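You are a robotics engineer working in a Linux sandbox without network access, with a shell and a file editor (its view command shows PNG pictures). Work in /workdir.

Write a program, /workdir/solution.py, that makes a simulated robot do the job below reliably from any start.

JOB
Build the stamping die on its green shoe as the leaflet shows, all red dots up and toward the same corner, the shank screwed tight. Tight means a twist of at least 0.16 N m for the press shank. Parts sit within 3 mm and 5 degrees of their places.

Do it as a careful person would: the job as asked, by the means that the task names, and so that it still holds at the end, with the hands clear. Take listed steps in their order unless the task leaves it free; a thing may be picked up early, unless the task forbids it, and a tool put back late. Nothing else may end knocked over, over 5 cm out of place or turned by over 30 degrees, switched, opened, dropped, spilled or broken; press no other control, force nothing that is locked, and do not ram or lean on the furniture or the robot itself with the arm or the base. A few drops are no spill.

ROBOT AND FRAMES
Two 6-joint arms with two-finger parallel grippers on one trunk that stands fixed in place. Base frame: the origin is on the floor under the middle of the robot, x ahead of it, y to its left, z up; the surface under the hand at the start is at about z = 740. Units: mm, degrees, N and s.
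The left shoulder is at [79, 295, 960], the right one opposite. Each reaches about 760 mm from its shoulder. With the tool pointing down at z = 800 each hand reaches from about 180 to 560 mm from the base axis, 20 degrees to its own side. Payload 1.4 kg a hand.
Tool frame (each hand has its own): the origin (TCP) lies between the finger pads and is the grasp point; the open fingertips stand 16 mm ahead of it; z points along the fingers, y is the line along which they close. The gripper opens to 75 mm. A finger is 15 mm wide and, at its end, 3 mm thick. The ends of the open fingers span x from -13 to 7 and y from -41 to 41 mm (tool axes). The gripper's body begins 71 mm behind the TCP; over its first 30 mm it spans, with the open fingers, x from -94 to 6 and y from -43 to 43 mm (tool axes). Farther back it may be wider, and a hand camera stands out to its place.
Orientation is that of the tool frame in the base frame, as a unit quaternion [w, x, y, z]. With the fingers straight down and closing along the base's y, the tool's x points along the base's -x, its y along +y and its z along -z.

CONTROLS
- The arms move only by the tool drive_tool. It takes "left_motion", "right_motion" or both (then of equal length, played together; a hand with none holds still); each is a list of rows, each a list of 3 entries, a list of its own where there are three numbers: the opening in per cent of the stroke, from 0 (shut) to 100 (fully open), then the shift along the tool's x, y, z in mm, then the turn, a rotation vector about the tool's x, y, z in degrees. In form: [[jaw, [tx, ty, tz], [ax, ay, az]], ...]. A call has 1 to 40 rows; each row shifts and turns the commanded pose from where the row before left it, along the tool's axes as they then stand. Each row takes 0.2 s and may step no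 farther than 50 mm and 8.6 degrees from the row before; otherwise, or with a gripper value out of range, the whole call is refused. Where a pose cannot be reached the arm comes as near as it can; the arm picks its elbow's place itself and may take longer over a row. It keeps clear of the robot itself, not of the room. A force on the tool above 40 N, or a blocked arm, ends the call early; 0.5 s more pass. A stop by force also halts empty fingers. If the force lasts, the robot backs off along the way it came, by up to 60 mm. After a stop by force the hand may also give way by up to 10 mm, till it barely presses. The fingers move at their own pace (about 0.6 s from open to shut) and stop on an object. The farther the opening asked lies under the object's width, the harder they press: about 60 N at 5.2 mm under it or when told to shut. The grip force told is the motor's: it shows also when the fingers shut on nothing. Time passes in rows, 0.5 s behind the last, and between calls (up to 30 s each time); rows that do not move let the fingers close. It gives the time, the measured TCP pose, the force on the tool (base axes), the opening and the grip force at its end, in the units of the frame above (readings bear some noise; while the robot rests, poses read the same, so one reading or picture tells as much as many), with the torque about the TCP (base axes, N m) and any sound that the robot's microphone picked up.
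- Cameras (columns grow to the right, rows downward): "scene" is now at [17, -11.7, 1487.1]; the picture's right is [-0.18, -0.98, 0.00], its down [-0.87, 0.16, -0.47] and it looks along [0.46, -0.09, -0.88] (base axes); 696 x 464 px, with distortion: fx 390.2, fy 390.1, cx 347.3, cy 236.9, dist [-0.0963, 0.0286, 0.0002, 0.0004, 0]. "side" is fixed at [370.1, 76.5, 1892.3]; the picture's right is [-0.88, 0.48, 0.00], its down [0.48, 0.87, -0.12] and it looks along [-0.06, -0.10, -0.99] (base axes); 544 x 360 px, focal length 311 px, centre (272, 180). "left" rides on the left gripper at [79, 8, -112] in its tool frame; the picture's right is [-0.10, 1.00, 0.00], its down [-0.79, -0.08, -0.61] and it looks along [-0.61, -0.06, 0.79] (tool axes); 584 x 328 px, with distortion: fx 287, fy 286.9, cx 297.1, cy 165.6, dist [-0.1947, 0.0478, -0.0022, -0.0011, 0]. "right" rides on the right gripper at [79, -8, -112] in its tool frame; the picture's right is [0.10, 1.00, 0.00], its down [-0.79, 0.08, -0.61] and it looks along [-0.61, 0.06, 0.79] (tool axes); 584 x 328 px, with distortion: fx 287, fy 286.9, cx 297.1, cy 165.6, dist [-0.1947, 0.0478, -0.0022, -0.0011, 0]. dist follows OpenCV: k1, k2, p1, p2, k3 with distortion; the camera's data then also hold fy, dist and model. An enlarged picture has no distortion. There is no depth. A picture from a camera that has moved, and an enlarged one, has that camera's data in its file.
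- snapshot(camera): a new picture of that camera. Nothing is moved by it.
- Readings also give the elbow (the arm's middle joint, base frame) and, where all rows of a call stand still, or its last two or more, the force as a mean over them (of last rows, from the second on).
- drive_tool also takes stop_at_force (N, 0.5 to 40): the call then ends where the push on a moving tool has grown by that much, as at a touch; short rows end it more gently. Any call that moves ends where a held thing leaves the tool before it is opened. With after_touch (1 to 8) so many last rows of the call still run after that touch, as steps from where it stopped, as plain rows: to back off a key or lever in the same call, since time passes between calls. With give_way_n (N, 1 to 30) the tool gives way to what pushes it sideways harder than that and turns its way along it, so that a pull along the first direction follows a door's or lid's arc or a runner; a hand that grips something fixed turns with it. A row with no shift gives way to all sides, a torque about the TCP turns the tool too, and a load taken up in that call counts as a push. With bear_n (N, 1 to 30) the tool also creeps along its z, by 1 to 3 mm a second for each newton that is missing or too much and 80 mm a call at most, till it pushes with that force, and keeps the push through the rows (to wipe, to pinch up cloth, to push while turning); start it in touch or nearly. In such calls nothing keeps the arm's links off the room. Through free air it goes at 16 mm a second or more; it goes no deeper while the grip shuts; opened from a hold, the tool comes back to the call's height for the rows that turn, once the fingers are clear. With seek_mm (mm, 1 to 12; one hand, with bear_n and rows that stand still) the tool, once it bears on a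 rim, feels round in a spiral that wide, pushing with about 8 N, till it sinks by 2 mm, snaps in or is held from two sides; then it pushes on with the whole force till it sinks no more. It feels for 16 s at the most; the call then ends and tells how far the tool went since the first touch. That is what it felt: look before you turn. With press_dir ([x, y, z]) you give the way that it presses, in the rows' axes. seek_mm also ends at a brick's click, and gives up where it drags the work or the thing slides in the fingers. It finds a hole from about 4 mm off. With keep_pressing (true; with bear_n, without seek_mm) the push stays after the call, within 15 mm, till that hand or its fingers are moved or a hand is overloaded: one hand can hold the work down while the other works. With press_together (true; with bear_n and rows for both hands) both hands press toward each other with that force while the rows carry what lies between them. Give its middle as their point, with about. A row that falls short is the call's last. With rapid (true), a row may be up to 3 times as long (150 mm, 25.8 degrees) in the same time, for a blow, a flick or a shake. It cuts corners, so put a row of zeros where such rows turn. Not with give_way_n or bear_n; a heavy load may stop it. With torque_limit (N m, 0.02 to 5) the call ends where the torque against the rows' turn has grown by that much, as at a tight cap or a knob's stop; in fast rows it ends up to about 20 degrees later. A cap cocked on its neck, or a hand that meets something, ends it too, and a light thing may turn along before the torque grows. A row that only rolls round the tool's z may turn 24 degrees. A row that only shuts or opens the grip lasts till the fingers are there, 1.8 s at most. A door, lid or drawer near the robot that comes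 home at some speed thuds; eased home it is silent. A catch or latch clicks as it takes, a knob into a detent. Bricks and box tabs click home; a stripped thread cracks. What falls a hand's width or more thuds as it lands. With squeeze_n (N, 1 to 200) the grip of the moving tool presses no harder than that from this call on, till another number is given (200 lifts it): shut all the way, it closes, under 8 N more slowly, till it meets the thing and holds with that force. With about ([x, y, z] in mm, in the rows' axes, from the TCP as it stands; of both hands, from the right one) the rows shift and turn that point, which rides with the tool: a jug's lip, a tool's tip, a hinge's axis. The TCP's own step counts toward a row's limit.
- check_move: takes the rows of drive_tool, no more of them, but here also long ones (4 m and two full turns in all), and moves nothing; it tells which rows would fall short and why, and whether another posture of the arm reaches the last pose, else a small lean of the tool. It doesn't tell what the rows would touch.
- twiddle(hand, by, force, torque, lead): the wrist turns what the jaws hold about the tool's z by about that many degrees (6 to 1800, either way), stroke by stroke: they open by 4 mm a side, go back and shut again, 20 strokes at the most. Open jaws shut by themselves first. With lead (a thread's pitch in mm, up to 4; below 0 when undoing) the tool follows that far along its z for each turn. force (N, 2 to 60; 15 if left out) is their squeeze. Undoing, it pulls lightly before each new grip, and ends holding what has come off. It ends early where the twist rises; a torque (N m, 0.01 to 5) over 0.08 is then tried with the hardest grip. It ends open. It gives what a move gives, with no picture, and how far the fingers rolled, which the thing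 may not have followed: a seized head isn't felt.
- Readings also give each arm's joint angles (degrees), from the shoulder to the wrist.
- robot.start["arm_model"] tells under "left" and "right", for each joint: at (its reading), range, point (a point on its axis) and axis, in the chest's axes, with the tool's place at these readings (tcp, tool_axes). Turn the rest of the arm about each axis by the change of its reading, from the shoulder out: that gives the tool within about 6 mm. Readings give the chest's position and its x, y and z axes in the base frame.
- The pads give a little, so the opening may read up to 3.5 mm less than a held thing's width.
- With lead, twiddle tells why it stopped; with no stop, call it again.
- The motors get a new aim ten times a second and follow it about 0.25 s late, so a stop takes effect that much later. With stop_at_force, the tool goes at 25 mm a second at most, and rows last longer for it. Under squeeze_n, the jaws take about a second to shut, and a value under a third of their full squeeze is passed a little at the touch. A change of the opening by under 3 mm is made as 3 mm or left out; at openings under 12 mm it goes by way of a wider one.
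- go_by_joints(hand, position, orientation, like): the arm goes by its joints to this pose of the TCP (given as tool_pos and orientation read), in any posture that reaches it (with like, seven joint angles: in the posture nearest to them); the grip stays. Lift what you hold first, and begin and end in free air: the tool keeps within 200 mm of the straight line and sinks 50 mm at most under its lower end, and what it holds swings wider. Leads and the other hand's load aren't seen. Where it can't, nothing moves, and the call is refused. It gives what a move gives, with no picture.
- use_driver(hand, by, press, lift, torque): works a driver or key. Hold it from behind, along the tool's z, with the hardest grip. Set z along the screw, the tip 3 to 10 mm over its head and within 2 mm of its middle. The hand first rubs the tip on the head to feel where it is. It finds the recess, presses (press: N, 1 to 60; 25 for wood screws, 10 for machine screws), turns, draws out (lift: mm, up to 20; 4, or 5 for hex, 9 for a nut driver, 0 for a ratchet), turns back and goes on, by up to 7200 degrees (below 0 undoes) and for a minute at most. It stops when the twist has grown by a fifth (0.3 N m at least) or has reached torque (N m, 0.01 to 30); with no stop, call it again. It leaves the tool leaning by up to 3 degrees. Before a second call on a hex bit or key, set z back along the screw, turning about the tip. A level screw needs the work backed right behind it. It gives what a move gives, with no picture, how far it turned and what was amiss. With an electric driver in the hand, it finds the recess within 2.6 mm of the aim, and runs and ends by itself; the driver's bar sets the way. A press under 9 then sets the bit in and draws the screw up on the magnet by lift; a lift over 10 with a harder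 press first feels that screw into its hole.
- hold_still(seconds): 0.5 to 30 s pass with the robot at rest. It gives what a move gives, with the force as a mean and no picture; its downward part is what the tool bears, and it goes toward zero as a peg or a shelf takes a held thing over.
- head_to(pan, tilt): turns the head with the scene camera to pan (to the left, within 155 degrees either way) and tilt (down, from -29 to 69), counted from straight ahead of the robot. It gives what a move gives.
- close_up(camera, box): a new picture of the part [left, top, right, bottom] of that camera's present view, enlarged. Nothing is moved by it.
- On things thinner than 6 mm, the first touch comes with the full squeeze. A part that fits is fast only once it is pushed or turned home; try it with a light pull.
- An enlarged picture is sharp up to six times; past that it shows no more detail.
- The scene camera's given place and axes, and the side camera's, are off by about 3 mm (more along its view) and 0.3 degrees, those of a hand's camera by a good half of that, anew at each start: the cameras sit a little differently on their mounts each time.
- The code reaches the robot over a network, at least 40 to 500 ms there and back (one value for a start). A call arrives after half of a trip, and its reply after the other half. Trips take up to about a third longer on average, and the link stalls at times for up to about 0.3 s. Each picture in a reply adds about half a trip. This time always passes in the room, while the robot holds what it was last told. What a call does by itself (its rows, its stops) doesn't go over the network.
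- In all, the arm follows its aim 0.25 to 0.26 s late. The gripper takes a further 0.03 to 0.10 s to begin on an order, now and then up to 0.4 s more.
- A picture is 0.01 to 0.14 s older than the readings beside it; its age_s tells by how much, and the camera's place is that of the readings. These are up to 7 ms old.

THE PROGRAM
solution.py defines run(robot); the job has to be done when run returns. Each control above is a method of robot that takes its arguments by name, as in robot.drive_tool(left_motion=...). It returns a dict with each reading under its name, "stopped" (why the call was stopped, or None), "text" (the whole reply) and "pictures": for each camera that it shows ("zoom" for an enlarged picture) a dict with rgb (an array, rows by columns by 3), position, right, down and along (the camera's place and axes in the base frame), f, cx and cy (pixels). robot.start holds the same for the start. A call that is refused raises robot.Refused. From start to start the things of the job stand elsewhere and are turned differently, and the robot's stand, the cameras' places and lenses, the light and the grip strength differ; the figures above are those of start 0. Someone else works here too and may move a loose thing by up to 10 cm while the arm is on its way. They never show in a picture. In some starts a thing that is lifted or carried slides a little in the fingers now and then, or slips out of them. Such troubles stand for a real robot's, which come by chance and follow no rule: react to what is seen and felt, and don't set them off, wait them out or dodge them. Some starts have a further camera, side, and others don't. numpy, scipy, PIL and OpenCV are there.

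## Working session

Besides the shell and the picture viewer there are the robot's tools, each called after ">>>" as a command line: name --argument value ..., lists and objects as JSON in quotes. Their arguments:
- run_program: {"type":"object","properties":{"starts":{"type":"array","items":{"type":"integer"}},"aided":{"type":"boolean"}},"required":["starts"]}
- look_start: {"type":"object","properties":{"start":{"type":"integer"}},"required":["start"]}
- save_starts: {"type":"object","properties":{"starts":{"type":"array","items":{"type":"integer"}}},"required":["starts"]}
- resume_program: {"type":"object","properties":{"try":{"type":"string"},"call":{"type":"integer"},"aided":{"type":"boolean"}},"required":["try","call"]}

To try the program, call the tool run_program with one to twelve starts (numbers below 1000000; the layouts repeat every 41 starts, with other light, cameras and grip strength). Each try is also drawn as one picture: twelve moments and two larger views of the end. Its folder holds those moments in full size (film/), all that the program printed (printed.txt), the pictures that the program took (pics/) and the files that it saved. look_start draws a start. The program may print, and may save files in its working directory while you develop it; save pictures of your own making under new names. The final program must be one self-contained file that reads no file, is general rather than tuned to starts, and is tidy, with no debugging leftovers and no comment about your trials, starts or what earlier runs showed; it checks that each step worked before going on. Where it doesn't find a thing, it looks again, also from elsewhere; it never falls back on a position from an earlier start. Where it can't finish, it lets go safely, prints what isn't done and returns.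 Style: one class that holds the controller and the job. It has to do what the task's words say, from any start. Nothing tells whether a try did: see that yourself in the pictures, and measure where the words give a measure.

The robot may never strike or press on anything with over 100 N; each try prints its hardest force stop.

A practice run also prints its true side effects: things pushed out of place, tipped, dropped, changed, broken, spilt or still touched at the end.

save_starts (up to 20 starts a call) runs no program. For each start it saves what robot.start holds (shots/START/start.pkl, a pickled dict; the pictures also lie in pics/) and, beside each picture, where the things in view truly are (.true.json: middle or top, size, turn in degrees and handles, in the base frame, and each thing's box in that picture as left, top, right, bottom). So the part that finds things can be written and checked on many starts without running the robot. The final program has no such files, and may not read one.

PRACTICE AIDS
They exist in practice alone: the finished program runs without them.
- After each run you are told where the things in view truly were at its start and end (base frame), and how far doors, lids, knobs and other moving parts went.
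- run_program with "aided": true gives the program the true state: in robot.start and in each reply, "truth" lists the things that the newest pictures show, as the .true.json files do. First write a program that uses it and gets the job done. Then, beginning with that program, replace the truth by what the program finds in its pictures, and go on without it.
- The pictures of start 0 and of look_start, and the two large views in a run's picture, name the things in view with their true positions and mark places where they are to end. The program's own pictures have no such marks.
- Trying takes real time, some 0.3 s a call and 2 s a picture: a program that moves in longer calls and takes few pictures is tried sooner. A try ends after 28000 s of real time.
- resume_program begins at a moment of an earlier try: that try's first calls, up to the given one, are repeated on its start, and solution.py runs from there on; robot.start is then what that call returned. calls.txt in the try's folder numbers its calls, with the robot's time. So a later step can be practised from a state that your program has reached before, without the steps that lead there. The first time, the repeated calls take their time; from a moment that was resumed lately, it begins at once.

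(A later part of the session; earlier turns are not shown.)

```bash
cd /workdir && cat src/a_geometry.py src/b_shapes.py src/c_sight.py
```

```text
"""Builds the stamping die on its shoe.

The head camera finds the parts.  Each is then picked up and set in its seat under the hand's own
camera, which measures the held part and the die in one picture by fitting their edges.
Units: mm, N, s; angles in radians unless a name or a call says degrees.  Poses are 4x4 matrices.
"""
import functools
import itertools
from types import SimpleNamespace

import cv2
import numpy as np
from scipy.linalg import block_diag
from scipy.spatial import ConvexHull
from scipy.spatial.transform import Rotation

DEG = np.pi / 180
TABLE = 740.0
X, Y, Z = np.eye(3)


# ---------------------------------------------------------------------------------- poses

def rot(vector):
    return cv2.Rodrigues(np.asarray(vector, float))[0]


def rotvec(R):
    return Rotation.from_matrix(R).as_rotvec()


def pose(p=(0, 0, 0), R=np.eye(3)):
    T = np.eye(4)
    T[:3, :3], T[:3, 3] = R, p
    return T


def turn(axis, angle, about=(0, 0, 0)):
    R = rot(np.multiply(axis, angle))
    return pose(about - R @ about, R)


def inv(T):
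    return np.linalg.inv(T)


def apply(T, points):
    return np.asarray(points) @ np.swapaxes(T[..., :3, :3], -1, -2) + (T[:3, 3] if T.ndim == 2 else T[:, None, :3, 3])


def offset(A, B):
    """The shift and the turn that lead from pose A to pose B, in their parent's axes."""
    return np.r_[B[:3, 3] - A[:3, 3], rotvec(B[:3, :3] @ A[:3, :3].T)]


def moved(T, step):
    return pose(T[:3, 3] + step[:3], rot(step[3:]) @ T[:3, :3])


def raised(T, height):
    return pose((0, 0, height)) @ T


def norm(v):
    return float(np.linalg.norm(v))


def spread(shift, degrees):
    """The covariance of a pose, from its standard deviations along and about the three axes."""
    return np.diag(np.r_[np.broadcast_to(shift, 3), np.broadcast_to(degrees, 3) * DEG] ** 2 + 1e-10)


# --------------------------------------------------------------------------------- shapes

def rect(length, width, x=0, y=0):
    return 4, x, y, length / 2, width / 2


def disc(diameter, x=0, y=0):
    return 16, x, y, diameter / 2, diameter / 2


class Shape:
    """A body as the cameras and the planner know it: edge samples, convex solids, coloured spots."""

    def __init__(self, spacing=2.0):
        self.spacing = spacing
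        self.edges = np.zeros((0, 7))       # point, tangent, radius of the tube whose outline is seen
        self.solids = []                    # half-spaces of a solid and of the holes through it
        self.boxes = []                     # middle, half sizes, whether it is round
        self.spots = []                     # point on the surface, its colour

    def line(self, a, b, radii=(0, 0)):
        a, b = np.array(a, float), np.array(b, float)
        n = max(2, round(norm(b - a) / self.spacing))
        s = (np.arange(n)[:, None] + 0.5) / n
        rows = np.c_[a + s * (b - a), np.tile((b - a) / norm(b - a), (n, 1)), radii[0] + s * (radii[1] - radii[0])]
        self.edges = np.vstack([self.edges, rows])
        return self

    def outline(self, figure, z, tube=0):
        sides, x, y, a, b = figure
        if sides == 4:
            corners = [(x - a, y - b, z), (x + a, y - b, z), (x + a, y + b, z), (x - a, y + b, z)]
            for i in range(4):
                self.line(corners[i - 1], corners[i])
        else:
            n = 16 if a < 5 else 28 if a < 10 else 40
            c, s = np.cos(np.arange(n) * 2 * np.pi / n), np.sin(np.arange(n) * 2 * np.pi / n)
            self.edges = np.vstack([self.edges, np.c_[x + a * c, y + a * s, z + 0 * c, -s, c, 0 * c, tube + 0 * c]])
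        return self

    @staticmethod
    def half_spaces(figure, z0, z1, grow, slope=0):
        sides, x, y, a, b = figure
        k = np.arange(sides)
        c, s = np.cos(k * 2 * np.pi / sides), np.sin(k * 2 * np.pi / sides)
        reach = np.where(k % 2, b, a) * (np.cos(np.pi / sides) if sides > 4 and grow < 0 else 1) + grow
        walls = np.c_[c, s, slope + 0 * c, reach + c * x + s * y + slope * z0]
        return np.vstack([walls, [0, 0, 1, z1 + grow], [0, 0, -1, grow - z0]])

    def solid(self, figure, z0, z1, holes=(), slope=0):
        sides, x, y, a, b = figure
        self.solids.append((self.half_spaces(figure, z0, z1, -0.15, slope),
                            [self.half_spaces(hole, z0, z1, 0.15) for hole in holes]))
        self.boxes.append((np.array([x, y, (z0 + z1) / 2]), np.array([a, b, (z1 - z0) / 2]), sides > 4))
        return self

    def prism(self, figure, z0, z1, holes=(), top=None, rims=(True, True)):
        """An upright box or cylinder with holes through it; with `top`, a cone that ends in this diameter."""
        sides, x, y, a, _ = figure
        upper = figure if top is None else disc(top, x, y)
        for rim, z, shown in zip((figure, upper), (z0, z1), rims):
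            if shown:
                self.outline(rim, z)
        for hole in holes:
            self.outline(hole, z0).outline(hole, z1)
        for n, cx, cy, dx, dy in (figure, *holes):
            if n == 4:
                for i, j in itertools.product((-1, 1), repeat=2):
                    self.line((cx + i * dx, cy + j * dy, z0), (cx + i * dx, cy + j * dy, z1))
        if sides > 4:
            for side in (-1, 1):
                self.line((x, y, z0), (x, y, z1), (side * a, side * upper[3]))
        return self.solid(figure, z0, z1, holes, (a - upper[3]) / (z1 - z0))

    def hull(self, points):
        planes = np.unique(ConvexHull(points).equations.round(5), axis=0)
        self.solids.append((planes * [1, 1, 1, -1], []))
        return self

    def paint(self, colour, xs, ys, zs):
        self.spots += [(np.array(p, float), colour) for p in itertools.product(xs, ys, zs)]
        return self

    def dot(self, diameter, x, y, z):
        return self.outline(disc(diameter, x, y), z).paint("red", (x - 1, x + 1), (y - 1, y + 1), (z,))

    def contour(self, eye):
        """The points and tangents of the edges, with the outlines of round faces as seen from `eye`."""
        points, tangents, radii = self.edges[:, :3], self.edges[:, 3:6], self.edges[:, 6:]
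        side = np.cross(tangents, eye - points)
        distance = np.linalg.norm(side, axis=1, keepdims=True) + 1e-9
        side /= distance
        k = np.minimum(np.abs(radii) / distance, 1)
        return points + radii * side * np.sqrt(1 - k * k) + np.abs(radii) * k * np.cross(side, tangents), tangents

    def hides(self, eye, points):
        """Which of the points this body hides from `eye`."""
        def span(planes, index):
            rate = (eye - points[index]) @ planes[:, :3].T
            t = (planes[:, 3] - points[index] @ planes[:, :3].T) / np.where(np.abs(rate) < 1e-9, 1e-9, rate)
            return np.where(rate <= -1e-9, t, 0).max(1), np.where(rate > -1e-9, t, 1).min(1)

        hidden = np.zeros(len(points), bool)
        for planes, holes in self.solids:
            index = np.flatnonzero(~hidden)
            enter, leave = span(planes, index)
            keep = enter < leave
            for hole in holes:
                index, enter, leave = index[keep], enter[keep], leave[keep]
                a, b = span(hole, index)
                keep = (a > enter + 1e-9) | (b < leave - 1e-9)
            hidden[index[keep]] = True
        return hidden

    def distance(self, points):
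        """The signed distance of points from the body, its holes taken as filled."""
        nearest = np.full(points.shape[:-1], np.inf)
        for middle, half, is_round in self.boxes:
            d = np.abs(points - middle)
            if is_round:
                d = np.stack([np.hypot(d[..., 0], d[..., 1]) - half[0], d[..., 2] - half[2]], -1)
            else:
                d = d - half
            nearest = np.minimum(nearest, np.linalg.norm(np.maximum(d, 0), axis=-1) + np.minimum(d.max(-1), 0))
        return nearest

    def bounds(self):
        return (np.min([m - h for m, h, _ in self.boxes], 0), np.max([m + h for m, h, _ in self.boxes], 0))


PILLAR_HOLES = [disc(16.6, -58), disc(16.6, 58)]
PUNCH_HOLES = [disc(6.5, -16), rect(22.2, 25.2, 12)]


def shoe_shape():
    shape = Shape(3).prism(rect(170, 100), 14, 24, [rect(65.6, 41.6), disc(17, -58), disc(17, 58)])
    shape.prism(rect(170, 100), 0, 14, rims=(True, False)).dot(12, -74, -39.5, 24)
    for x, y in itertools.product((-22, 22), (-29, 29)):
        shape.prism(disc(5, x, y), 24, 30.5, rims=(False, False))
        shape.prism(disc(5, x, y), 30.5, 33, top=2.6, rims=(False, True))
    return shape.paint("green", (-20, 0, 20), (-8, 8), (14,)).paint("grey", (-45, 0, 45, 75), (-42, 42), (24,))


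def plate_shape(height, colour, holes):
    shape = Shape(3).prism(rect(152, 56), 0, height, PILLAR_HOLES + holes)
    return shape.paint(colour, (-50, -30, -10, 10, 30, 50), (-20, 20), (0, height))


def spring_shape():
    shape = Shape().solid(disc(27), 1, 31, [disc(19.5)])
    for side in (-1, 1):
        shape.outline(disc(23.2), 29.4, side * 2.6).outline(disc(23.2), 2.6, side * 2.6)
        shape.line((0, 0, 6), (0, 0, 26), (side * 14, side * 14))
    for angle in np.arange(8) * 45 * DEG:
        shape.paint("blue", (11.6 * np.cos(angle),), (11.6 * np.sin(angle),), (0, 32))
    return shape


def leaflet_shape():
    shape = Shape(12).prism(rect(297, 420), -3, 0, rims=(False, True))
    return shape


SHAPES = {
    "shoe": shoe_shape(),
    "insert": Shape().prism(rect(64, 40), 0, 20, PUNCH_HOLES).dot(8, -25, -13.2, 20)
                     .paint("dark", (-8, -3, 28), (-16, 16), (0, 20)).paint("dark", (-26,), (4, 14), (0, 20)),
    "guide": Shape().prism(rect(68, 14), 0, 14, [disc(6.5, -22), disc(6.5, 22)])
                    .paint("gold", (-30, -13, 0, 13, 30), (-3, 3), (0, 14))
                    .paint("gold", (-25, -8, 8, 25), (-7, 7), (7,)),
    "pillar": Shape().prism(disc(13), 0, 4.7, top=16, rims=(True, False))
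                     .prism(disc(16), 4.7, 107.3, rims=(False, False))
                     .prism(disc(16), 107.3, 112, top=13, rims=(False, True)),
    "stripper": plate_shape(8, "dark", PUNCH_HOLES).dot(8, -68, -20, 8),
    "spring": spring_shape(),
    "punch plate": plate_shape(12, "grey", PUNCH_HOLES).dot(8, -68, -20, 12),
    "round punch": Shape(1.5).prism(disc(5.5), 0, 49, rims=(True, False))
                             .prism(disc(13), 49, 58, rims=(True, False))
                             .prism(disc(13), 58, 59, top=11.6, rims=(False, True)),
    "square punch": Shape().prism(rect(21, 24), 0, 49, rims=(True, False))
                           .prism(rect(27, 30), 49, 58.3, rims=(True, False))
                           .prism(rect(26.2, 29.2), 58.3, 59, rims=(False, True))
                           .paint("gold", (-10.5, 10.5), (-6, 6), (10, 22, 34))
                           .paint("gold", (-5, 5), (-12, 12), (10, 22, 34)),
    "top plate": plate_shape(18, "orange", [disc(10)]),
    "shank": Shape(1.5).prism(disc(7.6), 0, 2, top=9.8, rims=(True, False))
                       .prism(disc(9.8), 2, 7, rims=(False, False))
                       .prism(disc(28), 7, 19).prism(disc(24), 19, 45, rims=(False, False))
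                       .prism(disc(24), 45, 47, top=20, rims=(True, True))
                       .paint("dark", (-8.5, 8.5), (-8.5, 8.5), (24, 32, 40))
                       .paint("dark", (-10, 10), (-10, 10), (13,)),
    "rest": Shape().prism(disc(40), 0, 10, [disc(11.8)]).paint("dark", (-10, 10), (-10, 0, 10), (10,)),
    "block": Shape(4).prism(rect(210, 56), 0, 30, [disc(18, -75), disc(18, -25), disc(7.8, 25), rect(23.7, 26.6, 75)])
                     .paint("wood", (-95, -50, 0, 50, 97), (-20, 20), (30,)),
    "leaflet": leaflet_shape(),
}


# ---------------------------------------------------------------------------------- sight

class Frame:
    """A pose within a parent frame (the base frame if None), the covariance of it, and the body there."""

    def __init__(self, T, parent=None, cov=None, kind=None):
        self.T, self.parent, self.cov, self.kind = T, parent, cov, kind
        self.shape = SHAPES.get(kind)
        self.seat = None                    # once built in: where in the parent it belongs

    def world(self):
        return self.T if self.parent is None else self.parent.world() @ self.T

    def rides_on(self, other):
        return self is other or (self.parent is not None and self.parent.rides_on(other))

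    def corners(self, margin=0):
        low, high = self.shape.bounds()
        return apply(self.world(), list(itertools.product(*zip(low - margin, high + margin))))

    def extent(self):
        corners = self.corners()
        return corners.min(0), corners.max(0)

    def jacobian(self, points):
        """How base-frame points that ride on this frame move with its shift and turn: n x 3 x 6."""
        R = np.eye(3) if self.parent is None else self.parent.world()[:3, :3]
        arms = points - self.world()[:3, 3]
        swing = np.cross(R.T[None], arms[:, None]).transpose(0, 2, 1)
        return np.concatenate([np.broadcast_to(R, swing.shape), swing], 2)


class View:
    """An enlarged picture, which has no distortion, and the frame of its camera."""

    def __init__(self, picture, camera, blockers):
        self.camera, self.blockers = camera, blockers
        self.f, self.centre = picture["f"], np.array([picture["cx"], picture["cy"]])
        self.rgb = picture["rgb"]
        self.size = np.array(self.rgb.shape[1::-1])
        self.image = cv2.GaussianBlur(self.rgb.astype(np.float32), (0, 0), 0.9)
        self.edge_maps = {}

    def project(self, points):
        local = apply(inv(self.camera.world()), points)
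        return self.f * local[:, :2] / np.maximum(local[:, 2:], 1e-3) + self.centre, local

    def visible(self, points, bodies):
        pixels, local = self.project(points)
        index = np.flatnonzero((local[:, 2] > 5) & (pixels > 3).all(1) & (pixels < self.size - 4).all(1))
        eye = self.camera.world()[:3, 3]
        for body in dict.fromkeys([*self.blockers, *bodies]):
            T = inv(body.world())
            index = index[~body.shape.hides(apply(T, eye), apply(T, points[index]))]
        return index

    def contour(self, body):
        T = body.world()
        points, tangents = body.shape.contour(apply(inv(T), self.camera.world()[:3, 3]))
        return apply(T, points), tangents @ T[:3, :3].T

    def visible_edges(self, bodies):
        """For each body, the indices of its edge samples that are in sight."""
        points = [self.contour(body)[0] for body in bodies]
        index = self.visible(np.vstack(points), bodies)
        ends = np.cumsum([0] + [len(p) for p in points])
        return {body: index[(index >= a) & (index < b)] - a for body, a, b in zip(bodies, ends, ends[1:])}

    def samples(self, seen, free):
        """Pixels and normals of edge samples, and how the pixels move with the free frames."""
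        R = self.camera.world()[:3, :3]
        out = []
        for body, index in seen.items():
            points, tangents = (a[index] for a in self.contour(body))
            pixels, local = self.project(points)
            normals = np.cross(local, tangents @ R)[:, :2]
            normals /= np.linalg.norm(normals, axis=1, keepdims=True) + 1e-9
            flow = (R.T[None, :2] - (local[:, :2] / local[:, 2:])[..., None] * R.T[2]) * (self.f / local[:, 2])[:, None, None]
            J = np.zeros((len(index), 2, 6 * len(free)))
            for k, frame in enumerate(free):
                sign = body.rides_on(frame) - self.camera.rides_on(frame)
                if sign:
                    J[..., 6 * k:6 * k + 6] = sign * flow @ frame.jacobian(points)
            out.append((pixels, normals, J))
        return [np.concatenate(column) for column in zip(*out)]

    def edges_near(self, pixels, normals, width, count=4):
        """The offsets and strengths of the strongest edges across each sample."""
        steps = np.arange(-width - 2, width + 3)
        profile = 0
        for aside in (-1.5, 0, 1.5):
            at = (pixels + aside * normals[:, ::-1] * [-1, 1])[:, None] + steps[:, None] * normals[:, None]
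            profile = profile + cv2.remap(self.image, at.astype(np.float32), None, cv2.INTER_LINEAR,
                                          borderMode=cv2.BORDER_REPLICATE) / 3
        slope = np.linalg.norm(profile[:, 2:] - profile[:, :-2], axis=2) / 2
        a, b, c = slope[:, :-2], slope[:, 1:-1], slope[:, 2:]
        strengths = np.where((b >= a) & (b > c), b, 0)
        offsets = steps[2:-2] + np.clip(0.5 * (a - c) / np.minimum(a - 2 * b + c, -1e-6), -1, 1)
        best = np.argsort(-strengths, axis=1)[:, :count]
        strengths = np.take_along_axis(strengths, best, 1)
        return np.take_along_axis(offsets, best, 1), strengths ** 2 / (strengths ** 2 + 3.0 ** 2)

    def edge_map(self, step):
        """For eight directions, how near each pixel of a picture reduced by `step` lies to such an edge."""
        if 1 not in self.edge_maps:
            gx, gy = (cv2.Sobel(self.image, -1, *d) / 8 for d in ((1, 0), (0, 1)))
            xx, yy, xy = (gx * gx).sum(2), (gy * gy).sum(2), (gx * gy).sum(2)
            power = np.hypot(xx - yy, 2 * xy)
            angle = np.arctan2(2 * xy, xx - yy)
            strength = power / (power + 3.5 ** 2)
            self.edge_maps[1] = [strength * np.clip(np.cos(angle - k * np.pi / 4), 0, 1) ** 3 for k in range(8)]
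        key = ("reduced", step)
        if key not in self.edge_maps:
            maps = [cv2.dilate(m, np.ones((step | 1, step | 1)))[::step, ::step] for m in self.edge_maps[1]]
            self.edge_maps[key] = np.pad([cv2.GaussianBlur(m, (0, 0), 0.8) for m in maps], ((0, 0), (1, 1), (1, 1)))
        return self.edge_maps[key]

    def support(self, seen):
        """The share of the edge samples that lie on an edge of the picture."""
        if sum(map(len, seen.values())) < 8:
            return 0.0
        pixels, normals, _ = self.samples(seen, [])
        offsets, weights = self.edges_near(pixels, normals, 3)
        return float((weights * np.exp(-(offsets / 1.6) ** 2)).max(1).mean())

    def refine(self, seen, free, prior, widths):
        """Moves the free frames till the edges meet the picture's.  Returns what the picture tells of them."""
        stiffness = np.zeros((6 * len(free),) * 2)
        for k, frame in enumerate(free):
            stiffness[6 * k:6 * k + 6, 6 * k:6 * k + 6] = np.linalg.inv(frame.cov)
        information = 0 * stiffness
        if sum(map(len, seen.values())) < 8:
            return information
        for width in widths:
            pixels, normals, J = self.samples(seen, free)
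            J = np.einsum("ni,nij->nj", normals, J)
            offsets, weights = self.edges_near(pixels, normals, width)
            pull = stiffness @ np.concatenate([offset(frame.T, T) for frame, T in zip(free, prior)])
            step = np.zeros(len(pull))
            for sigma in np.geomspace(width / 2.2, max(0.7, width / 5), 4):
                likely = weights * np.exp(-0.5 * ((offsets - (J @ step)[:, None]) / sigma) ** 2)
                likely /= (likely.sum(1, keepdims=True) + 0.15) * (1.5 * sigma) ** 2
                information = (J * likely.sum(1)[:, None]).T @ J
                step = np.linalg.solve(information + stiffness, J.T @ (likely * offsets).sum(1) + pull)
            for k, frame in enumerate(free):
                frame.T = moved(frame.T, step[6 * k:6 * k + 6])
        return information

    def guesses(self, seen, frame, count, budget=40000):
        """Tries a grid of poses over the frame's spread; returns the best distinct ones and the grid's step."""
        pixels, normals, J = self.samples(seen, [frame])
        keep = np.linspace(0, len(pixels) - 1, min(len(pixels), 130)).astype(int)
        root = np.linalg.cholesky(frame.cov)
        pixels, normals, J = pixels[keep], normals[keep], J[keep] @ root
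        _, reach, modes = np.linalg.svd(np.einsum("ni,nij->nj", normals, J) / np.sqrt(len(keep)), full_matrices=False)
        step = 2
        while np.prod(2 * np.floor(2.8 * reach / step + 0.4) + 1) > 3 * budget:
            step += 1
        ticks = [np.arange(-n, n + 1) * step / max(r, 1e-6) for r, n in zip(reach, (2.8 * reach / step + 0.4).astype(int))]
        grid = np.stack(np.meshgrid(*ticks, indexing="ij"), -1).reshape(-1, 6)
        grid = grid[(grid ** 2).sum(1) < 3.3 ** 2]
        maps = self.edge_map(step)
        plane = np.round(np.arctan2(normals[:, 1], normals[:, 0]) / np.pi * 8).astype(np.int32) % 8
        motion, trials = (J @ modes.T / step).astype(np.float32), grid.astype(np.float32)
        column, row = (np.clip(trials @ motion[:, a].T + (pixels[:, a] / step + 1.5).astype(np.float32),
                               0, maps.shape[2 - a] - 1).astype(np.int32) for a in (0, 1))
        scores = maps.ravel()[(plane * maps.shape[1] + row) * maps.shape[2] + column].mean(1)
        scores -= 0.004 * (grid ** 2).sum(1)
        found = []
        while len(found) < count and scores.max() > -1:
            best = np.argmax(scores)
            found.append((float(scores[best]), moved(frame.T, root @ modes.T @ grid[best])))
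            scores[np.linalg.norm((grid - grid[best]) * reach, axis=1) < 2.1 * step] = -1
        return found, step

    def search(self, bodies, frame, count=5):
        """Finds the pose of one frame within its spread.  Returns how well the bodies' edges then fit."""
        prior = frame.T
        seen = self.visible_edges(bodies)
        if sum(map(len, seen.values())) < 12:
            return 0.0
        found, step = self.guesses(seen, frame, count)
        results = []
        for _, frame.T in found:
            self.refine(seen, [frame], [prior], (2 * step + 2, step + 2, 4))
            seen_now = self.visible_edges(bodies)
            self.refine(seen_now, [frame], [prior], (4, 3))
            away = offset(prior, frame.T)
            support = self.support(seen_now)
            results.append((support - 0.003 * away @ np.linalg.solve(frame.cov, away), support, frame.T))
        _, support, frame.T = max(results, key=lambda result: result[0])
        return support
```

```bash
cd /workdir && cat src/d_arm.py src/e_hand.py
```

```text
# ------------------------------------------------------------------------------------ arm

def turns(axis, angles):
    return Rotation.from_rotvec(np.multiply.outer(angles, axis)).as_matrix()


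class Arm:
    """Kinematics of one arm, and an estimate of how its true pose differs from its readings.

    Joint angles are counted about base z, three times y, then z and x of the level arm.  The errors are
    a fixed offset and a changing slack for each joint, and a shift and a tilt of the arm's base.
    """

    UPPER, FORE, WRIST, SHOULDER = 264.0, np.array([245.0, 60.0]), 74.0, 20.0
    TCP = np.array([44.0, 0.0, 166.3])      # from the crossing of the last two axes, in tool axes
    TOOL = rot(Y * 90 * DEG)
    SLACK = np.array([0.2, 0.2, 0.25, 0.4, 0.4, 0.4]) * DEG

    def __init__(self, name, start):
        model = start["arm_model"][name]
        self.name, self.side = name, 1 if name == "left" else -1
        self.base = np.add(start["chest position"], np.multiply(model["point"][0], [1, 1, 0]))
        sign = -self.side * np.array([1, -self.side, -self.side, -self.side, -1, 1])
        ranges = np.delete(model["range"], 2, axis=0) - np.array([0, 0, 90, 0, 90, 0])[:, None]
        self.limits = np.sort(sign[:, None] * ranges, axis=1) * DEG
        self.errors = np.zeros(18)
        self.cov = np.diag(np.r_[np.full(6, 2.2 * DEG), self.SLACK, np.full(3, 9.0), np.full(3, 0.6 * DEG)] ** 2)
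        self.tool = Frame(np.eye(4))
        self.camera = Frame(None, self.tool, spread(1.7, 0.02))
        self.fingers = Frame(np.eye(4), self.tool)
        self.q = self.aim = self.held = None
        self.gap = self.jaw = self.width = 75.0

    def joints_at(self, q):
        """Shoulder, elbow, wrist pitch joint and wrist crossing for n x 6 joint angles: n x 4 x 3."""
        pitch = np.cumsum(q[:, 1:4], axis=1)
        c, s = np.cos(pitch).T, np.sin(pitch).T
        out = np.cumsum([self.SHOULDER + 0 * c[0], self.UPPER * s[0], self.FORE @ [c[1], s[1]], self.WRIST * c[2]], 0).T
        up = np.cumsum([0 * c[0], self.UPPER * c[0], self.FORE @ [-s[1], c[1]], -self.WRIST * s[2]], 0).T
        return self.base + np.stack([out * np.cos(q[:, :1]), out * np.sin(q[:, :1]), up], -1)

    def forward(self, q):
        many = np.atleast_2d(q)
        T = np.tile(np.eye(4), (len(many), 1, 1))
        T[:, :3, :3] = (turns(Z, many[:, 0]) @ turns(Y, many[:, 1:4].sum(1)) @ turns(Z, many[:, 4])
                        @ turns(X, many[:, 5]) @ self.TOOL)
        T[:, :3, 3] = self.joints_at(many)[:, 3] + T[:, :3, :3] @ self.TCP
        return T if np.ndim(q) == 2 else T[0]

    def inverse(self, T, offsets=0):
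        """Joint readings for tool poses, and the room in degrees that is left to the nearest joint limit."""
        many = T.reshape(-1, 4, 4)
        wrist = many[:, :3, 3] - many[:, :3, :3] @ self.TCP - self.base
        swing = np.arctan2(wrist[:, 1], wrist[:, 0])
        M = turns(Z, -swing) @ many[:, :3, :3] @ self.TOOL.T
        pitch = np.arctan2(-M[:, 2, 0], M[:, 0, 0])
        out = np.hypot(wrist[:, 0], wrist[:, 1]) - self.SHOULDER - self.WRIST * np.cos(pitch)
        up = wrist[:, 2] + self.WRIST * np.sin(pitch)
        span, fore = np.hypot(out, up), norm(self.FORE)
        cosine = (span ** 2 - self.UPPER ** 2 - fore ** 2) / (2 * self.UPPER * fore)
        bend = np.arccos(np.clip(cosine, -1, 1))
        shoulder = np.arctan2(out, up) - np.arctan2(fore * np.sin(bend), self.UPPER + fore * np.cos(bend))
        elbow = bend - np.arctan2(*self.FORE)
        q = np.c_[swing, shoulder, elbow, pitch - shoulder - elbow, np.arcsin(np.clip(M[:, 1, 0], -1, 1)),
                  np.arctan2(-M[:, 1, 2], M[:, 1, 1])] - offsets
        room = np.minimum(q - self.limits[:, 0], self.limits[:, 1] - q).min(1) / DEG
        stretch = np.minimum(bend, q[:, 2] + np.arctan2(*self.FORE)) / DEG
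        room = np.minimum(room, (stretch - 12) / 2 - 50 * np.maximum(cosine - 1, 0))
        return (q, room) if T.ndim == 3 else (q[0], room[0])

    def stand(self, errors):
        return moved(pose(self.base), errors[12:]) @ pose(-self.base)

    def placed(self, q, errors=None):
        """Where the tool truly is at these joint readings."""
        errors = self.errors if errors is None else errors
        return self.stand(errors) @ self.forward(q + errors[:6] + errors[6:12])

    def solve(self, T):
        """The joint readings at which the tool truly is at these poses, and the room left."""
        return self.inverse(inv(self.stand(self.errors)) @ T, self.errors[:6] + self.errors[6:12])

    def read(self, reply):
        w, *v = reply[self.name + "_orientation"]
        self.q = self.inverse(pose(reply[self.name + "_tool_pos"], Rotation.from_quat([*v, w]).as_matrix()))[0]
        self.gap = reply[self.name + "_finger_gap"]
        self.tool.T = self.placed(self.q)

    def expect(self):
        """Forgets part of the slack before a new look, and gives the tool its pose and covariance."""
        keep = np.r_[np.ones(6), np.full(6, 0.5), np.ones(6)]
        self.errors = self.errors * keep
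        self.cov = self.cov * np.outer(keep, keep) + np.diag((1 - keep ** 2) * np.tile(self.SLACK, 3) ** 2)
        self.tool.T = self.placed(self.q)
        self.flow = np.array([offset(self.tool.T, self.placed(self.q, self.errors + step)) * 1e5
                              for step in np.eye(18) * 1e-5]).T
        self.tool.cov = self.flow @ self.cov @ self.flow.T + spread(0.1, 0.01)

    def learn(self, cov):
        """Takes in that the tool has been seen at its frame's pose, with this covariance."""
        gain = self.cov @ self.flow.T @ np.linalg.inv(self.tool.cov)
        for _ in range(3):
            self.errors = self.errors + gain @ offset(self.placed(self.q), self.tool.T)
        self.cov = self.cov - gain @ (self.tool.cov - cov) @ gain.T


# ----------------------------------------------------------------------------------- hand

# A finger's cross-sections: z, least x, greatest x, thickness.
FINGER = np.array([(16, -5, 7, 3), (-12, -26, 7.4, 7), (-55, -54, 7.4, 24), (-62, -58, 7.4, 24)])
LENS = np.array([79.0, 0.0, -112.0])


def finger_sections(heights):
    return np.c_[heights, np.transpose([np.interp(-heights, -FINGER[:, 0], column) for column in FINGER.T[1:]])]


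def hand_shape(gap):
    """The gripper as its camera sees it."""
    shape = Shape().hull(list(itertools.product((-94, 8), (-65, 65), (-62, -100))))
    for side in (-1, 1):
        for pair in (FINGER[:2], FINGER[1:]):
            shape.hull([(x, side * (gap / 2 + y), z + 0.5) for z, least, most, thick in pair
                        for x in (least - 1, most + 0.5) for y in (-0.7, thick + 1)])
        for a, b in (((5, 0, 15.3), (-2.5, 0, 15.3)), ((-7.2, 0, 13), (-21.4, 0, -5)), ((-21.4, 0, -5), (-40.2, 0, -35)),
                     ((7.4, 2.27, 12), (7.4, 5.84, -8)), ((7.4, 7.1, -14), (7.4, 21.7, -49))):
            shape.line(*[(x, side * (gap / 2 + y), z) for x, y, z in (a, b)])
    return shape


@functools.lru_cache(None)
def hand_balls(*gaps):
    """Balls (x, y, z, radius) that cover the gripper, its camera and the wrist at these openings."""
    balls = []
    for z, least, most, thick in finger_sections(np.array([16, 13, 9, 4, -2, -9, -18, -28, -40, -52.0])):
        xs = np.linspace(least, most, 3 + (z < 10) + (z < -10))
        for y in (min(gaps) / 2, max(gaps) / 2 + thick):
            balls += [(x, side * y, z, min(3, (16 - z) / 12)) for x in xs for side in (-1, 1)]
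    balls += [(x, y, -67, 8) for x in np.linspace(-88, 2, 8) for y in np.linspace(-58, 58, 10)]
    balls += [(x, y, -88, 18) for x in np.linspace(-80, -8, 4) for y in np.linspace(-45, 45, 5)]
    balls += [(86, 0, -121, 27), (55, 0, -125, 17), (28, 0, -125, 17)]
    balls += [(-44, 0, z, 44) for z in (-115, -140, -166, -195)]
    return np.array(balls)


# Per kind: the ways to close on it (axis, width, heights of the grip), and the turns that leave it the same.
HALF_TURN = [np.eye(4), turn(Z, np.pi)]
ANY_TURN = [turn(Z, k * 15 * DEG) for k in range(24)]
HOLDS = {
    "insert": ([(Y, 40, (12, 15, 17)), (X, 64, (12, 15, 17))], [np.eye(4)]),
    "guide": ([(X, 68, (7, 9)), (Y, 14, (7, 9))], HALF_TURN),
    "pillar": ([(Y, 16, (75, 92))], ANY_TURN),
    "stripper": ([(Y, 56, (4.5, 6, 7.5))], [np.eye(4)]),
    "spring": ([(Y, 28, (16, 21))], ANY_TURN),
    "punch plate": ([(Y, 56, (5, 7, 9))], [np.eye(4)]),
    "round punch": ([(Y, 13, (55, 56.5))], ANY_TURN),
    "square punch": ([(Y, 30, (55, 56.5)), (X, 27, (55, 56.5))], HALF_TURN),
    "top plate": ([(Y, 56, (8, 11))], HALF_TURN),
    "shank": ([(Y, 24, (33, 38))], ANY_TURN),
}


def opening(width, margin):
    return min(75.0, width + 2 * margin)


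@functools.lru_cache(None)
def grips(kind):
    """The grips on a part: poses of the tool in the part's frame, widths, costs for a poor hold, and whether
    the part's foot is out of the camera's sight."""
    shape, found = SHAPES[kind], []
    pad = np.array(list(itertools.product(np.arange(-6, 7, 1.5), (0,), np.arange(-12, 16, 1.5))))
    ways, symmetries = HOLDS[kind]
    signs = (1,) if len(symmetries) > 1 else (1, -1)
    for (axis, width, heights), sign in itertools.product(ways, signs):
        balls = hand_balls(opening(width, 6))
        for height, angle, depth in itertools.product(heights, np.arange(-135, 136, 7.5), (2, 8, 13)):
            along = rot(axis * angle * DEG) @ -Z
            G = pose(height * Z - depth * along, np.c_[np.cross(sign * axis, along), sign * axis, along])
            touching = np.mean(shape.distance(apply(G, pad + Y * (width / 2 - 1.2))) < 0)
            room = shape.distance(apply(G, balls[:, :3])) - balls[:, 3]
            if touching > 0.1 and room.min() > 1.5:
                foot = apply(inv(G), np.zeros(3)) - LENS
                unseen = np.arctan2(-foot[0], foot[2]) < 12 * DEG
                found.append((G, width, 0.15 / touching, unseen))
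    return [np.array(column) for column in zip(*found)]
```

```bash
cd /workdir && sed -n 1,270p src/f_builder.py
```

```text
# ------------------------------------------------------------------------------------ job

# Kind, what it is aimed at, its seat there, and how far it goes in from the first touch.
STEPS = [
    ("insert", "shoe", (0, 0, 14), 10),
    ("guide", "shoe", (0, -29, 24), 10),
    ("guide", "shoe", (0, 29, 24), 10),
    ("pillar", "shoe", (-58, 0, 6), 18),
    ("pillar", "shoe", (58, 0, 6), 18),
    ("stripper", "shoe", (0, 0, 38), 80),
    ("spring", "shoe", (-58, 0, 46), 72),
    ("spring", "shoe", (58, 0, 46), 72),
    ("punch plate", "shoe", (0, 0, 78), 40),
    ("round punch", "punch plate", (-16, 0, -37), 49),
    ("square punch", "punch plate", (12, 0, -37), 49),
    ("top plate", "shoe", (0, 0, 90), 28),
    ("shank", "top plate", (0, 0, 11), 7),
]
ON_TABLE = spread((4, 4, 0.2), (0.05, 0.05, 3))
IN_FINGERS = spread((0.8, 0.3, 0.8), (0.4, 1.2, 0.4))
SLIPPED = spread((3, 0.4, 3), (0.7, 5, 0.7))
IN_DIE = spread((0.5, 0.5, 0.3), (0.3, 0.3, 0.5))


class Setback(Exception):
    """A step didn't work out; the scene has to be looked at again."""


class DieBuilder:
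    def __init__(self, robot):
        self.robot, self.reply = robot, robot.start
        self.lenses = robot.start["pictures"]
        self.arms = [Arm(name, robot.start) for name in ("right", "left")]
        self.right, self.left = self.arms
        self.things = []
        self.random = np.random.default_rng(0)
        self.mount = Frame(pose((0, 0, 0)))
        self.mount.shape = Shape().solid(rect(400, 852, -36), 700, 910)
        self.take(robot.start)
        for arm in self.arms:
            arm.aim = arm.q
            arm.camera.T = inv(arm.forward(arm.q)) @ camera_pose(self.lenses[arm.name])

    # ---------------------------------------------------------------- moving

    def take(self, reply):
        self.reply = reply
        for arm in self.arms:
            arm.read(reply)
        return reply

    def drive(self, arm, rows, **options):
        """Plays rows of shift and turn.  Tells whether they ran to their end."""
        motion = [[arm.jaw / 0.75, list(row[:3]), list(row[3:] / DEG)] for row in rows]
        self.take(self.robot.drive_tool(**{arm.name + "_motion": motion}, **options))
        if self.reply["stopped"]:
            arm.aim = arm.q
        if arm.held and arm.jaw == 0 and arm.gap < arm.width - 5:
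            part, arm.held = arm.held, None
            self.things.remove(part)
            raise Setback(f"the {part.kind} slipped out of the fingers")
        if "out of reach" in self.reply["text"] and norm(self.lag(arm)) > 10:
            arm.aim = arm.q
            raise Setback("the arm can't get there")
        return not self.reply["stopped"]

    def set_jaw(self, arm, gap, **options):
        arm.jaw = float(gap)
        self.drive(arm, [np.zeros(6)], **options)

    def follow(self, arm, path, speed, **options):
        """Moves along a dense path of joint readings, easing in and out."""
        poses = arm.forward(path)
        turning = Rotation.from_matrix(poses[1:, :3, :3] @ poses[:-1, :3, :3].transpose(0, 2, 1)).magnitude()
        effort = np.max([np.linalg.norm(np.diff(poses[:, :3, 3], axis=0), axis=1) / (0.2 * speed),
                         turning / (7 * DEG), np.abs(np.diff(path, axis=0)).max(1) / (8 * DEG)], 0)
        progress = np.r_[0, np.cumsum(effort + 1e-6)]
        count = int(np.ceil(progress[-1] + min(3, 2 * progress[-1])))
        pace = np.minimum(np.minimum(np.arange(count), np.arange(count)[::-1]) + 1, 4)
        marks = np.r_[0, np.cumsum(pace)] / pace.sum() * progress[-1]
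        poses = arm.forward(np.transpose([np.interp(marks, progress, joint) for joint in path.T]))
        rows = [offset(np.eye(4), step) for step in inv(poses[:-1]) @ poses[1:]]
        arm.aim = path[-1]
        return all(self.drive(arm, rows[k:k + 40], **options) for k in range(0, count, 40))

    def lag(self, arm):
        """How far the tool is from where it was last sent."""
        return arm.tool.T[:3, 3] - arm.placed(arm.aim)[:3, 3]

    def slide(self, arm, goal, speed=60, pressing=False, **options):
        """Moves the tool on a straight line; while it is `pressing`, from where it was last told to be."""
        start = arm.aim if pressing else arm.q
        T = arm.placed(start)
        step = offset(T, goal)
        path, room = arm.solve(np.array([moved(T, s * step) for s in np.linspace(0, 1, 12)]))
        if room[-1] < -3:
            raise Setback("out of reach")
        return self.follow(arm, path, speed, **options)

    def clearance(self, arm, path, gaps, ignore=(), load=None):
        """For each set of joint readings, the free space round the hand, the forearm and the load."""
        balls = hand_balls(*gaps)
        if load is not None:
            points = apply(load.T, load.shape.edges[::3, :3])
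            balls = np.vstack([balls, np.c_[points, np.abs(load.shape.edges[::3, 6])]])
        joints = apply(arm.stand(arm.errors), arm.joints_at(path + arm.errors[:6]))
        forearm = np.stack([joints[:, 2] + s * (joints[:, 1] - joints[:, 2]) for s in (0, 0.2, 0.4, 0.6)], 1)
        points = np.concatenate([apply(arm.placed(path), balls[:, :3]), forearm], 1)
        radii = np.r_[balls[:, 3], np.full(4, 50)]
        free = np.minimum(points[..., 2] - TABLE - radii, 40)
        reach = radii.max() + 40
        least, most = points.min((0, 1)) - reach, points.max((0, 1)) + reach
        for body in (*self.things, self.mount):
            if body is load or body in ignore:
                continue
            low, high = body.extent()
            if (low < most).all() and (high > least).all():
                near = (np.abs(points - (low + high) / 2) - (high - low) / 2).max(-1) - radii < free
                distance = body.shape.distance(apply(inv(body.world()), points[near]))
                free[near] = np.minimum(free[near], distance - np.broadcast_to(radii, near.shape)[near])
        return free.min(1)

    def lifted(self, arm, q, height):
        """The joint readings with the tool at this height at least, drawn in or out if it has to be."""
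        T = arm.placed(q)
        if height <= T[2, 3]:
            return q
        inward = (arm.base - T[:3, 3]) * [1, 1, 0]
        shifts = [inward / norm(inward) * s + Z * (height - T[2, 3]) for s in (0, 15, -15, 30, -30, 60, -60, 100)]
        options, room = arm.solve(np.array([pose(shift) @ T for shift in shifts]))
        best = np.argmax(np.minimum(room, 2))
        return np.clip(options[best], *arm.limits.T)

    def travel(self, arm, goal):
        """Goes to these joint readings over the things on the table."""
        gaps = (round(arm.gap), round(max(arm.gap, arm.jaw)))
        floor = min(arm.placed(q)[2, 3] for q in (arm.q, goal))
        best = (-np.inf, None)
        for height in np.arange(floor if arm.held else max(floor, TABLE + 160), TABLE + 340, 25):
            corners = [arm.q, self.lifted(arm, arm.q, height), self.lifted(arm, goal, height), goal]
            path = np.vstack([np.linspace(a, b, int(np.abs(b - a).max() / (1.5 * DEG)) + 2)
                              for a, b in zip(corners, corners[1:])])
            free = self.clearance(arm, path, gaps, load=arm.held)
            gone = np.r_[0, np.cumsum(np.linalg.norm(np.diff(arm.placed(path)[:, :3, 3], axis=0), axis=1))]
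            wanted = np.minimum(25, np.minimum(free[0] - 2 + 0.2 * gone, free[-1] - 2 + 0.2 * (gone[-1] - gone)))
            best = max(best, ((free - wanted).min(), path), key=lambda option: option[0])
            if best[0] >= 0:
                break
        if not self.follow(arm, best[1], 170 if arm.held else 220):
            raise Setback("stopped on the way")

    def park(self, arm):
        rest = np.array([85 * arm.side, -10, 25, 70, 0, 0]) * DEG
        if np.abs(arm.q - rest).max() > 4 * DEG:
            self.travel(arm, rest)

    # --------------------------------------------------------------- looking

    def close_up(self, name, camera, points, blockers, most=3.0):
        """An enlarged picture that shows these points."""
        lens = self.lenses[name]
        size = np.array(lens["rgb"].shape[1::-1])
        local = apply(inv(camera.world()), points)
        rays = np.clip(local[:, :2] / np.maximum(local[:, 2:], 1), -1.4, 1.4)
        square = np.minimum((rays ** 2).sum(1, keepdims=True), 2)
        k1, k2 = lens.get("dist", (0, 0))[:2]
        pixels = rays * (1 + k1 * square + k2 * square ** 2) * lens["f"] + [lens["cx"], lens["cy"]]
        low, high = np.clip(pixels.min(0), 0, size), np.clip(pixels.max(0), 0, size)
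        half = size / 2 * np.clip(((high - low) / size).max(), 1 / most, 1)
        middle = np.clip((low + high) / 2, half, size - half)
        box = [int(v) for v in (*(middle - half), *(middle + half))]
        picture = self.robot.close_up(camera=name, box=box)["pictures"]["zoom"]
        return View(picture, camera, blockers)

    def hand_view(self, arm, points):
        arm.fingers.shape = hand_shape(arm.gap)
        return self.close_up(arm.name, arm.camera, points, [arm.fingers, *self.things])

    def find_fingers(self, arm):
        """Measures where the hand's camera sits, by the outline of the open fingers."""
        view = self.hand_view(arm, apply(arm.tool.T, list(itertools.product((-40, 8), (-50, 50), (-30, 20)))))
        view.blockers, arm.fingers.shape.solids = [], []
        start = arm.camera.T
        if view.search([arm.fingers], arm.camera) < 0.5:
            arm.camera.T = start

    def measure_hold(self, view, part):
        """Fits the held part.  Its size tells little of its distance, so that rests on how it was gripped."""
        view.refine(view.visible_edges([part]), [part], [part.seat], (4, 3, 3))
        steady, fit = part.T, view.support(view.visible_edges([part]))
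        part.T, part.cov = part.seat, SLIPPED
        found = view.search([part], part)
        if found < fit + 0.07:
            part.T, part.cov = steady, IN_FINGERS
        information = view.refine(view.visible_edges([part]), [part], [part.seat], (3,))
        low, high = part.shape.bounds()
        ray = apply(part.T, (low + high) / 2) - view.camera.T[:3, 3]
        doubt = np.r_[ray * 0.25 / (high - low)[:2].max(), 0, 0, 0]
        keep = np.linalg.inv(np.eye(6) + information @ np.outer(doubt, doubt))
        pull = np.linalg.solve(part.cov, offset(part.seat, part.T))
        part.T = moved(part.T, np.linalg.solve(keep @ information + np.linalg.inv(part.cov), keep @ pull - pull))
        change = offset(part.seat, part.T)
        if change @ np.linalg.solve(IN_FINGERS, change) > 16:
            part.seat = part.T
        part.cov = IN_FINGERS
        return max(fit, found)

    def look(self, arm, subject, focus=None):
        """Measures a thing with all that it stands in or on, the held part and the tool in one picture."""
        arm.expect()
        tool, held, anchor = arm.tool, arm.held, subject.parent or subject
        carry = np.vstack([tool.jacobian(anchor.T[None, :3, 3])[0], np.eye(6)[3:]])
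        own, wide = anchor.cov, anchor.cov + carry @ tool.cov @ carry.T
        margin = 4 + 2.5 * np.sqrt(np.diag(wide)[:3].max()) + 15 * (anchor is not subject)
        points = [(focus or subject).corners(margin)] + ([held.corners(4)] if held else [])
        view = self.hand_view(arm, np.vstack(points))
        bodies = [body for body in self.things if body.rides_on(anchor)]
        free = [tool, *bodies]
        before = [frame.T for frame in free]
        hold = self.measure_hold(view, held) if held else 1
        prior = [frame.T if frame.seat is None else frame.seat for frame in free]
        anchor.cov = wide
        support = view.search(bodies, anchor)
        anchor.cov = own
        self.view, self.scores = view, (support, hold)
        if support < 0.4 or hold < 0.3:
            for frame, T in zip(free, before):
                frame.T = T
            return False
        if anchor is not subject:
            view.search([subject], subject, 3)
        information = view.refine(view.visible_edges(bodies), free, prior, (3, 5, 3, 3))
        posterior = np.linalg.inv(information + block_diag(*[np.linalg.inv(frame.cov) for frame in free]))
        arm.learn(posterior[:6, :6])
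        k = 6 * free.index(anchor)
        anchor.cov = posterior[k:k + 6, k:k + 6] + spread((1, 1, 0.03), (0.01, 0.01, 0.5))
        return True

    # -------------------------------------------------------------- planning

    def strain(self, arm, poses, widths, lift, margin, part, careful=True):
        """What it costs to have the tool at each pose and `lift` above it; infinite where it can't be."""
        cost = np.full(len(poses), np.inf)
        tilt = np.arccos(np.clip(-poses[:, 2, 2], -1, 1)) / DEG
        index = np.flatnonzero((tilt < 62) & (np.abs(poses[:, 2, 1]) < 0.14))
        if len(index):
            q, room = arm.solve(poses[index])
            room = np.minimum(room, arm.solve(raised(poses[index], lift))[1])
            index, q, room = index[room > 2], q[room > 2], room[room > 2]
            cost[index] = (tilt[index] / 40) ** 2 + 3 * np.maximum(1 - room / 14, 0) ** 2
            for width in set(widths[index]) if careful else ():
                same = widths[index] == width
                free = self.clearance(arm, q[same], (width, opening(width, margin)), [part])
                cost[index[same]] += np.where(free > 0.6, 2 * np.maximum(1 - free / 3, 0) ** 2, np.inf)
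        return cost

    def grip_costs(self, arm, part, T, lift, margin, careful=True, among=None):
        """For each grip on the part at pose T: its least cost, and the part's like pose that has it."""
        holds, widths = grips(part.kind)[:2]
        alike = T @ np.array(HOLDS[part.kind][1])
        index = np.arange(len(holds)) if among is None else np.flatnonzero(among)
        poses = (alike[None] @ holds[index, None]).reshape(-1, 4, 4)
        costs = np.full((len(holds), len(alike)), np.inf)
        costs[index] = self.strain(arm, poses, np.repeat(widths[index], len(alike)), lift, margin, part,
                                   careful).reshape(-1, len(alike))
        return costs.min(1), alike[costs.argmin(1)]

    def plan(self, arm, part, start, goal, depth):
        """The cheapest way to bring a part from one pose to another in one grip."""
```

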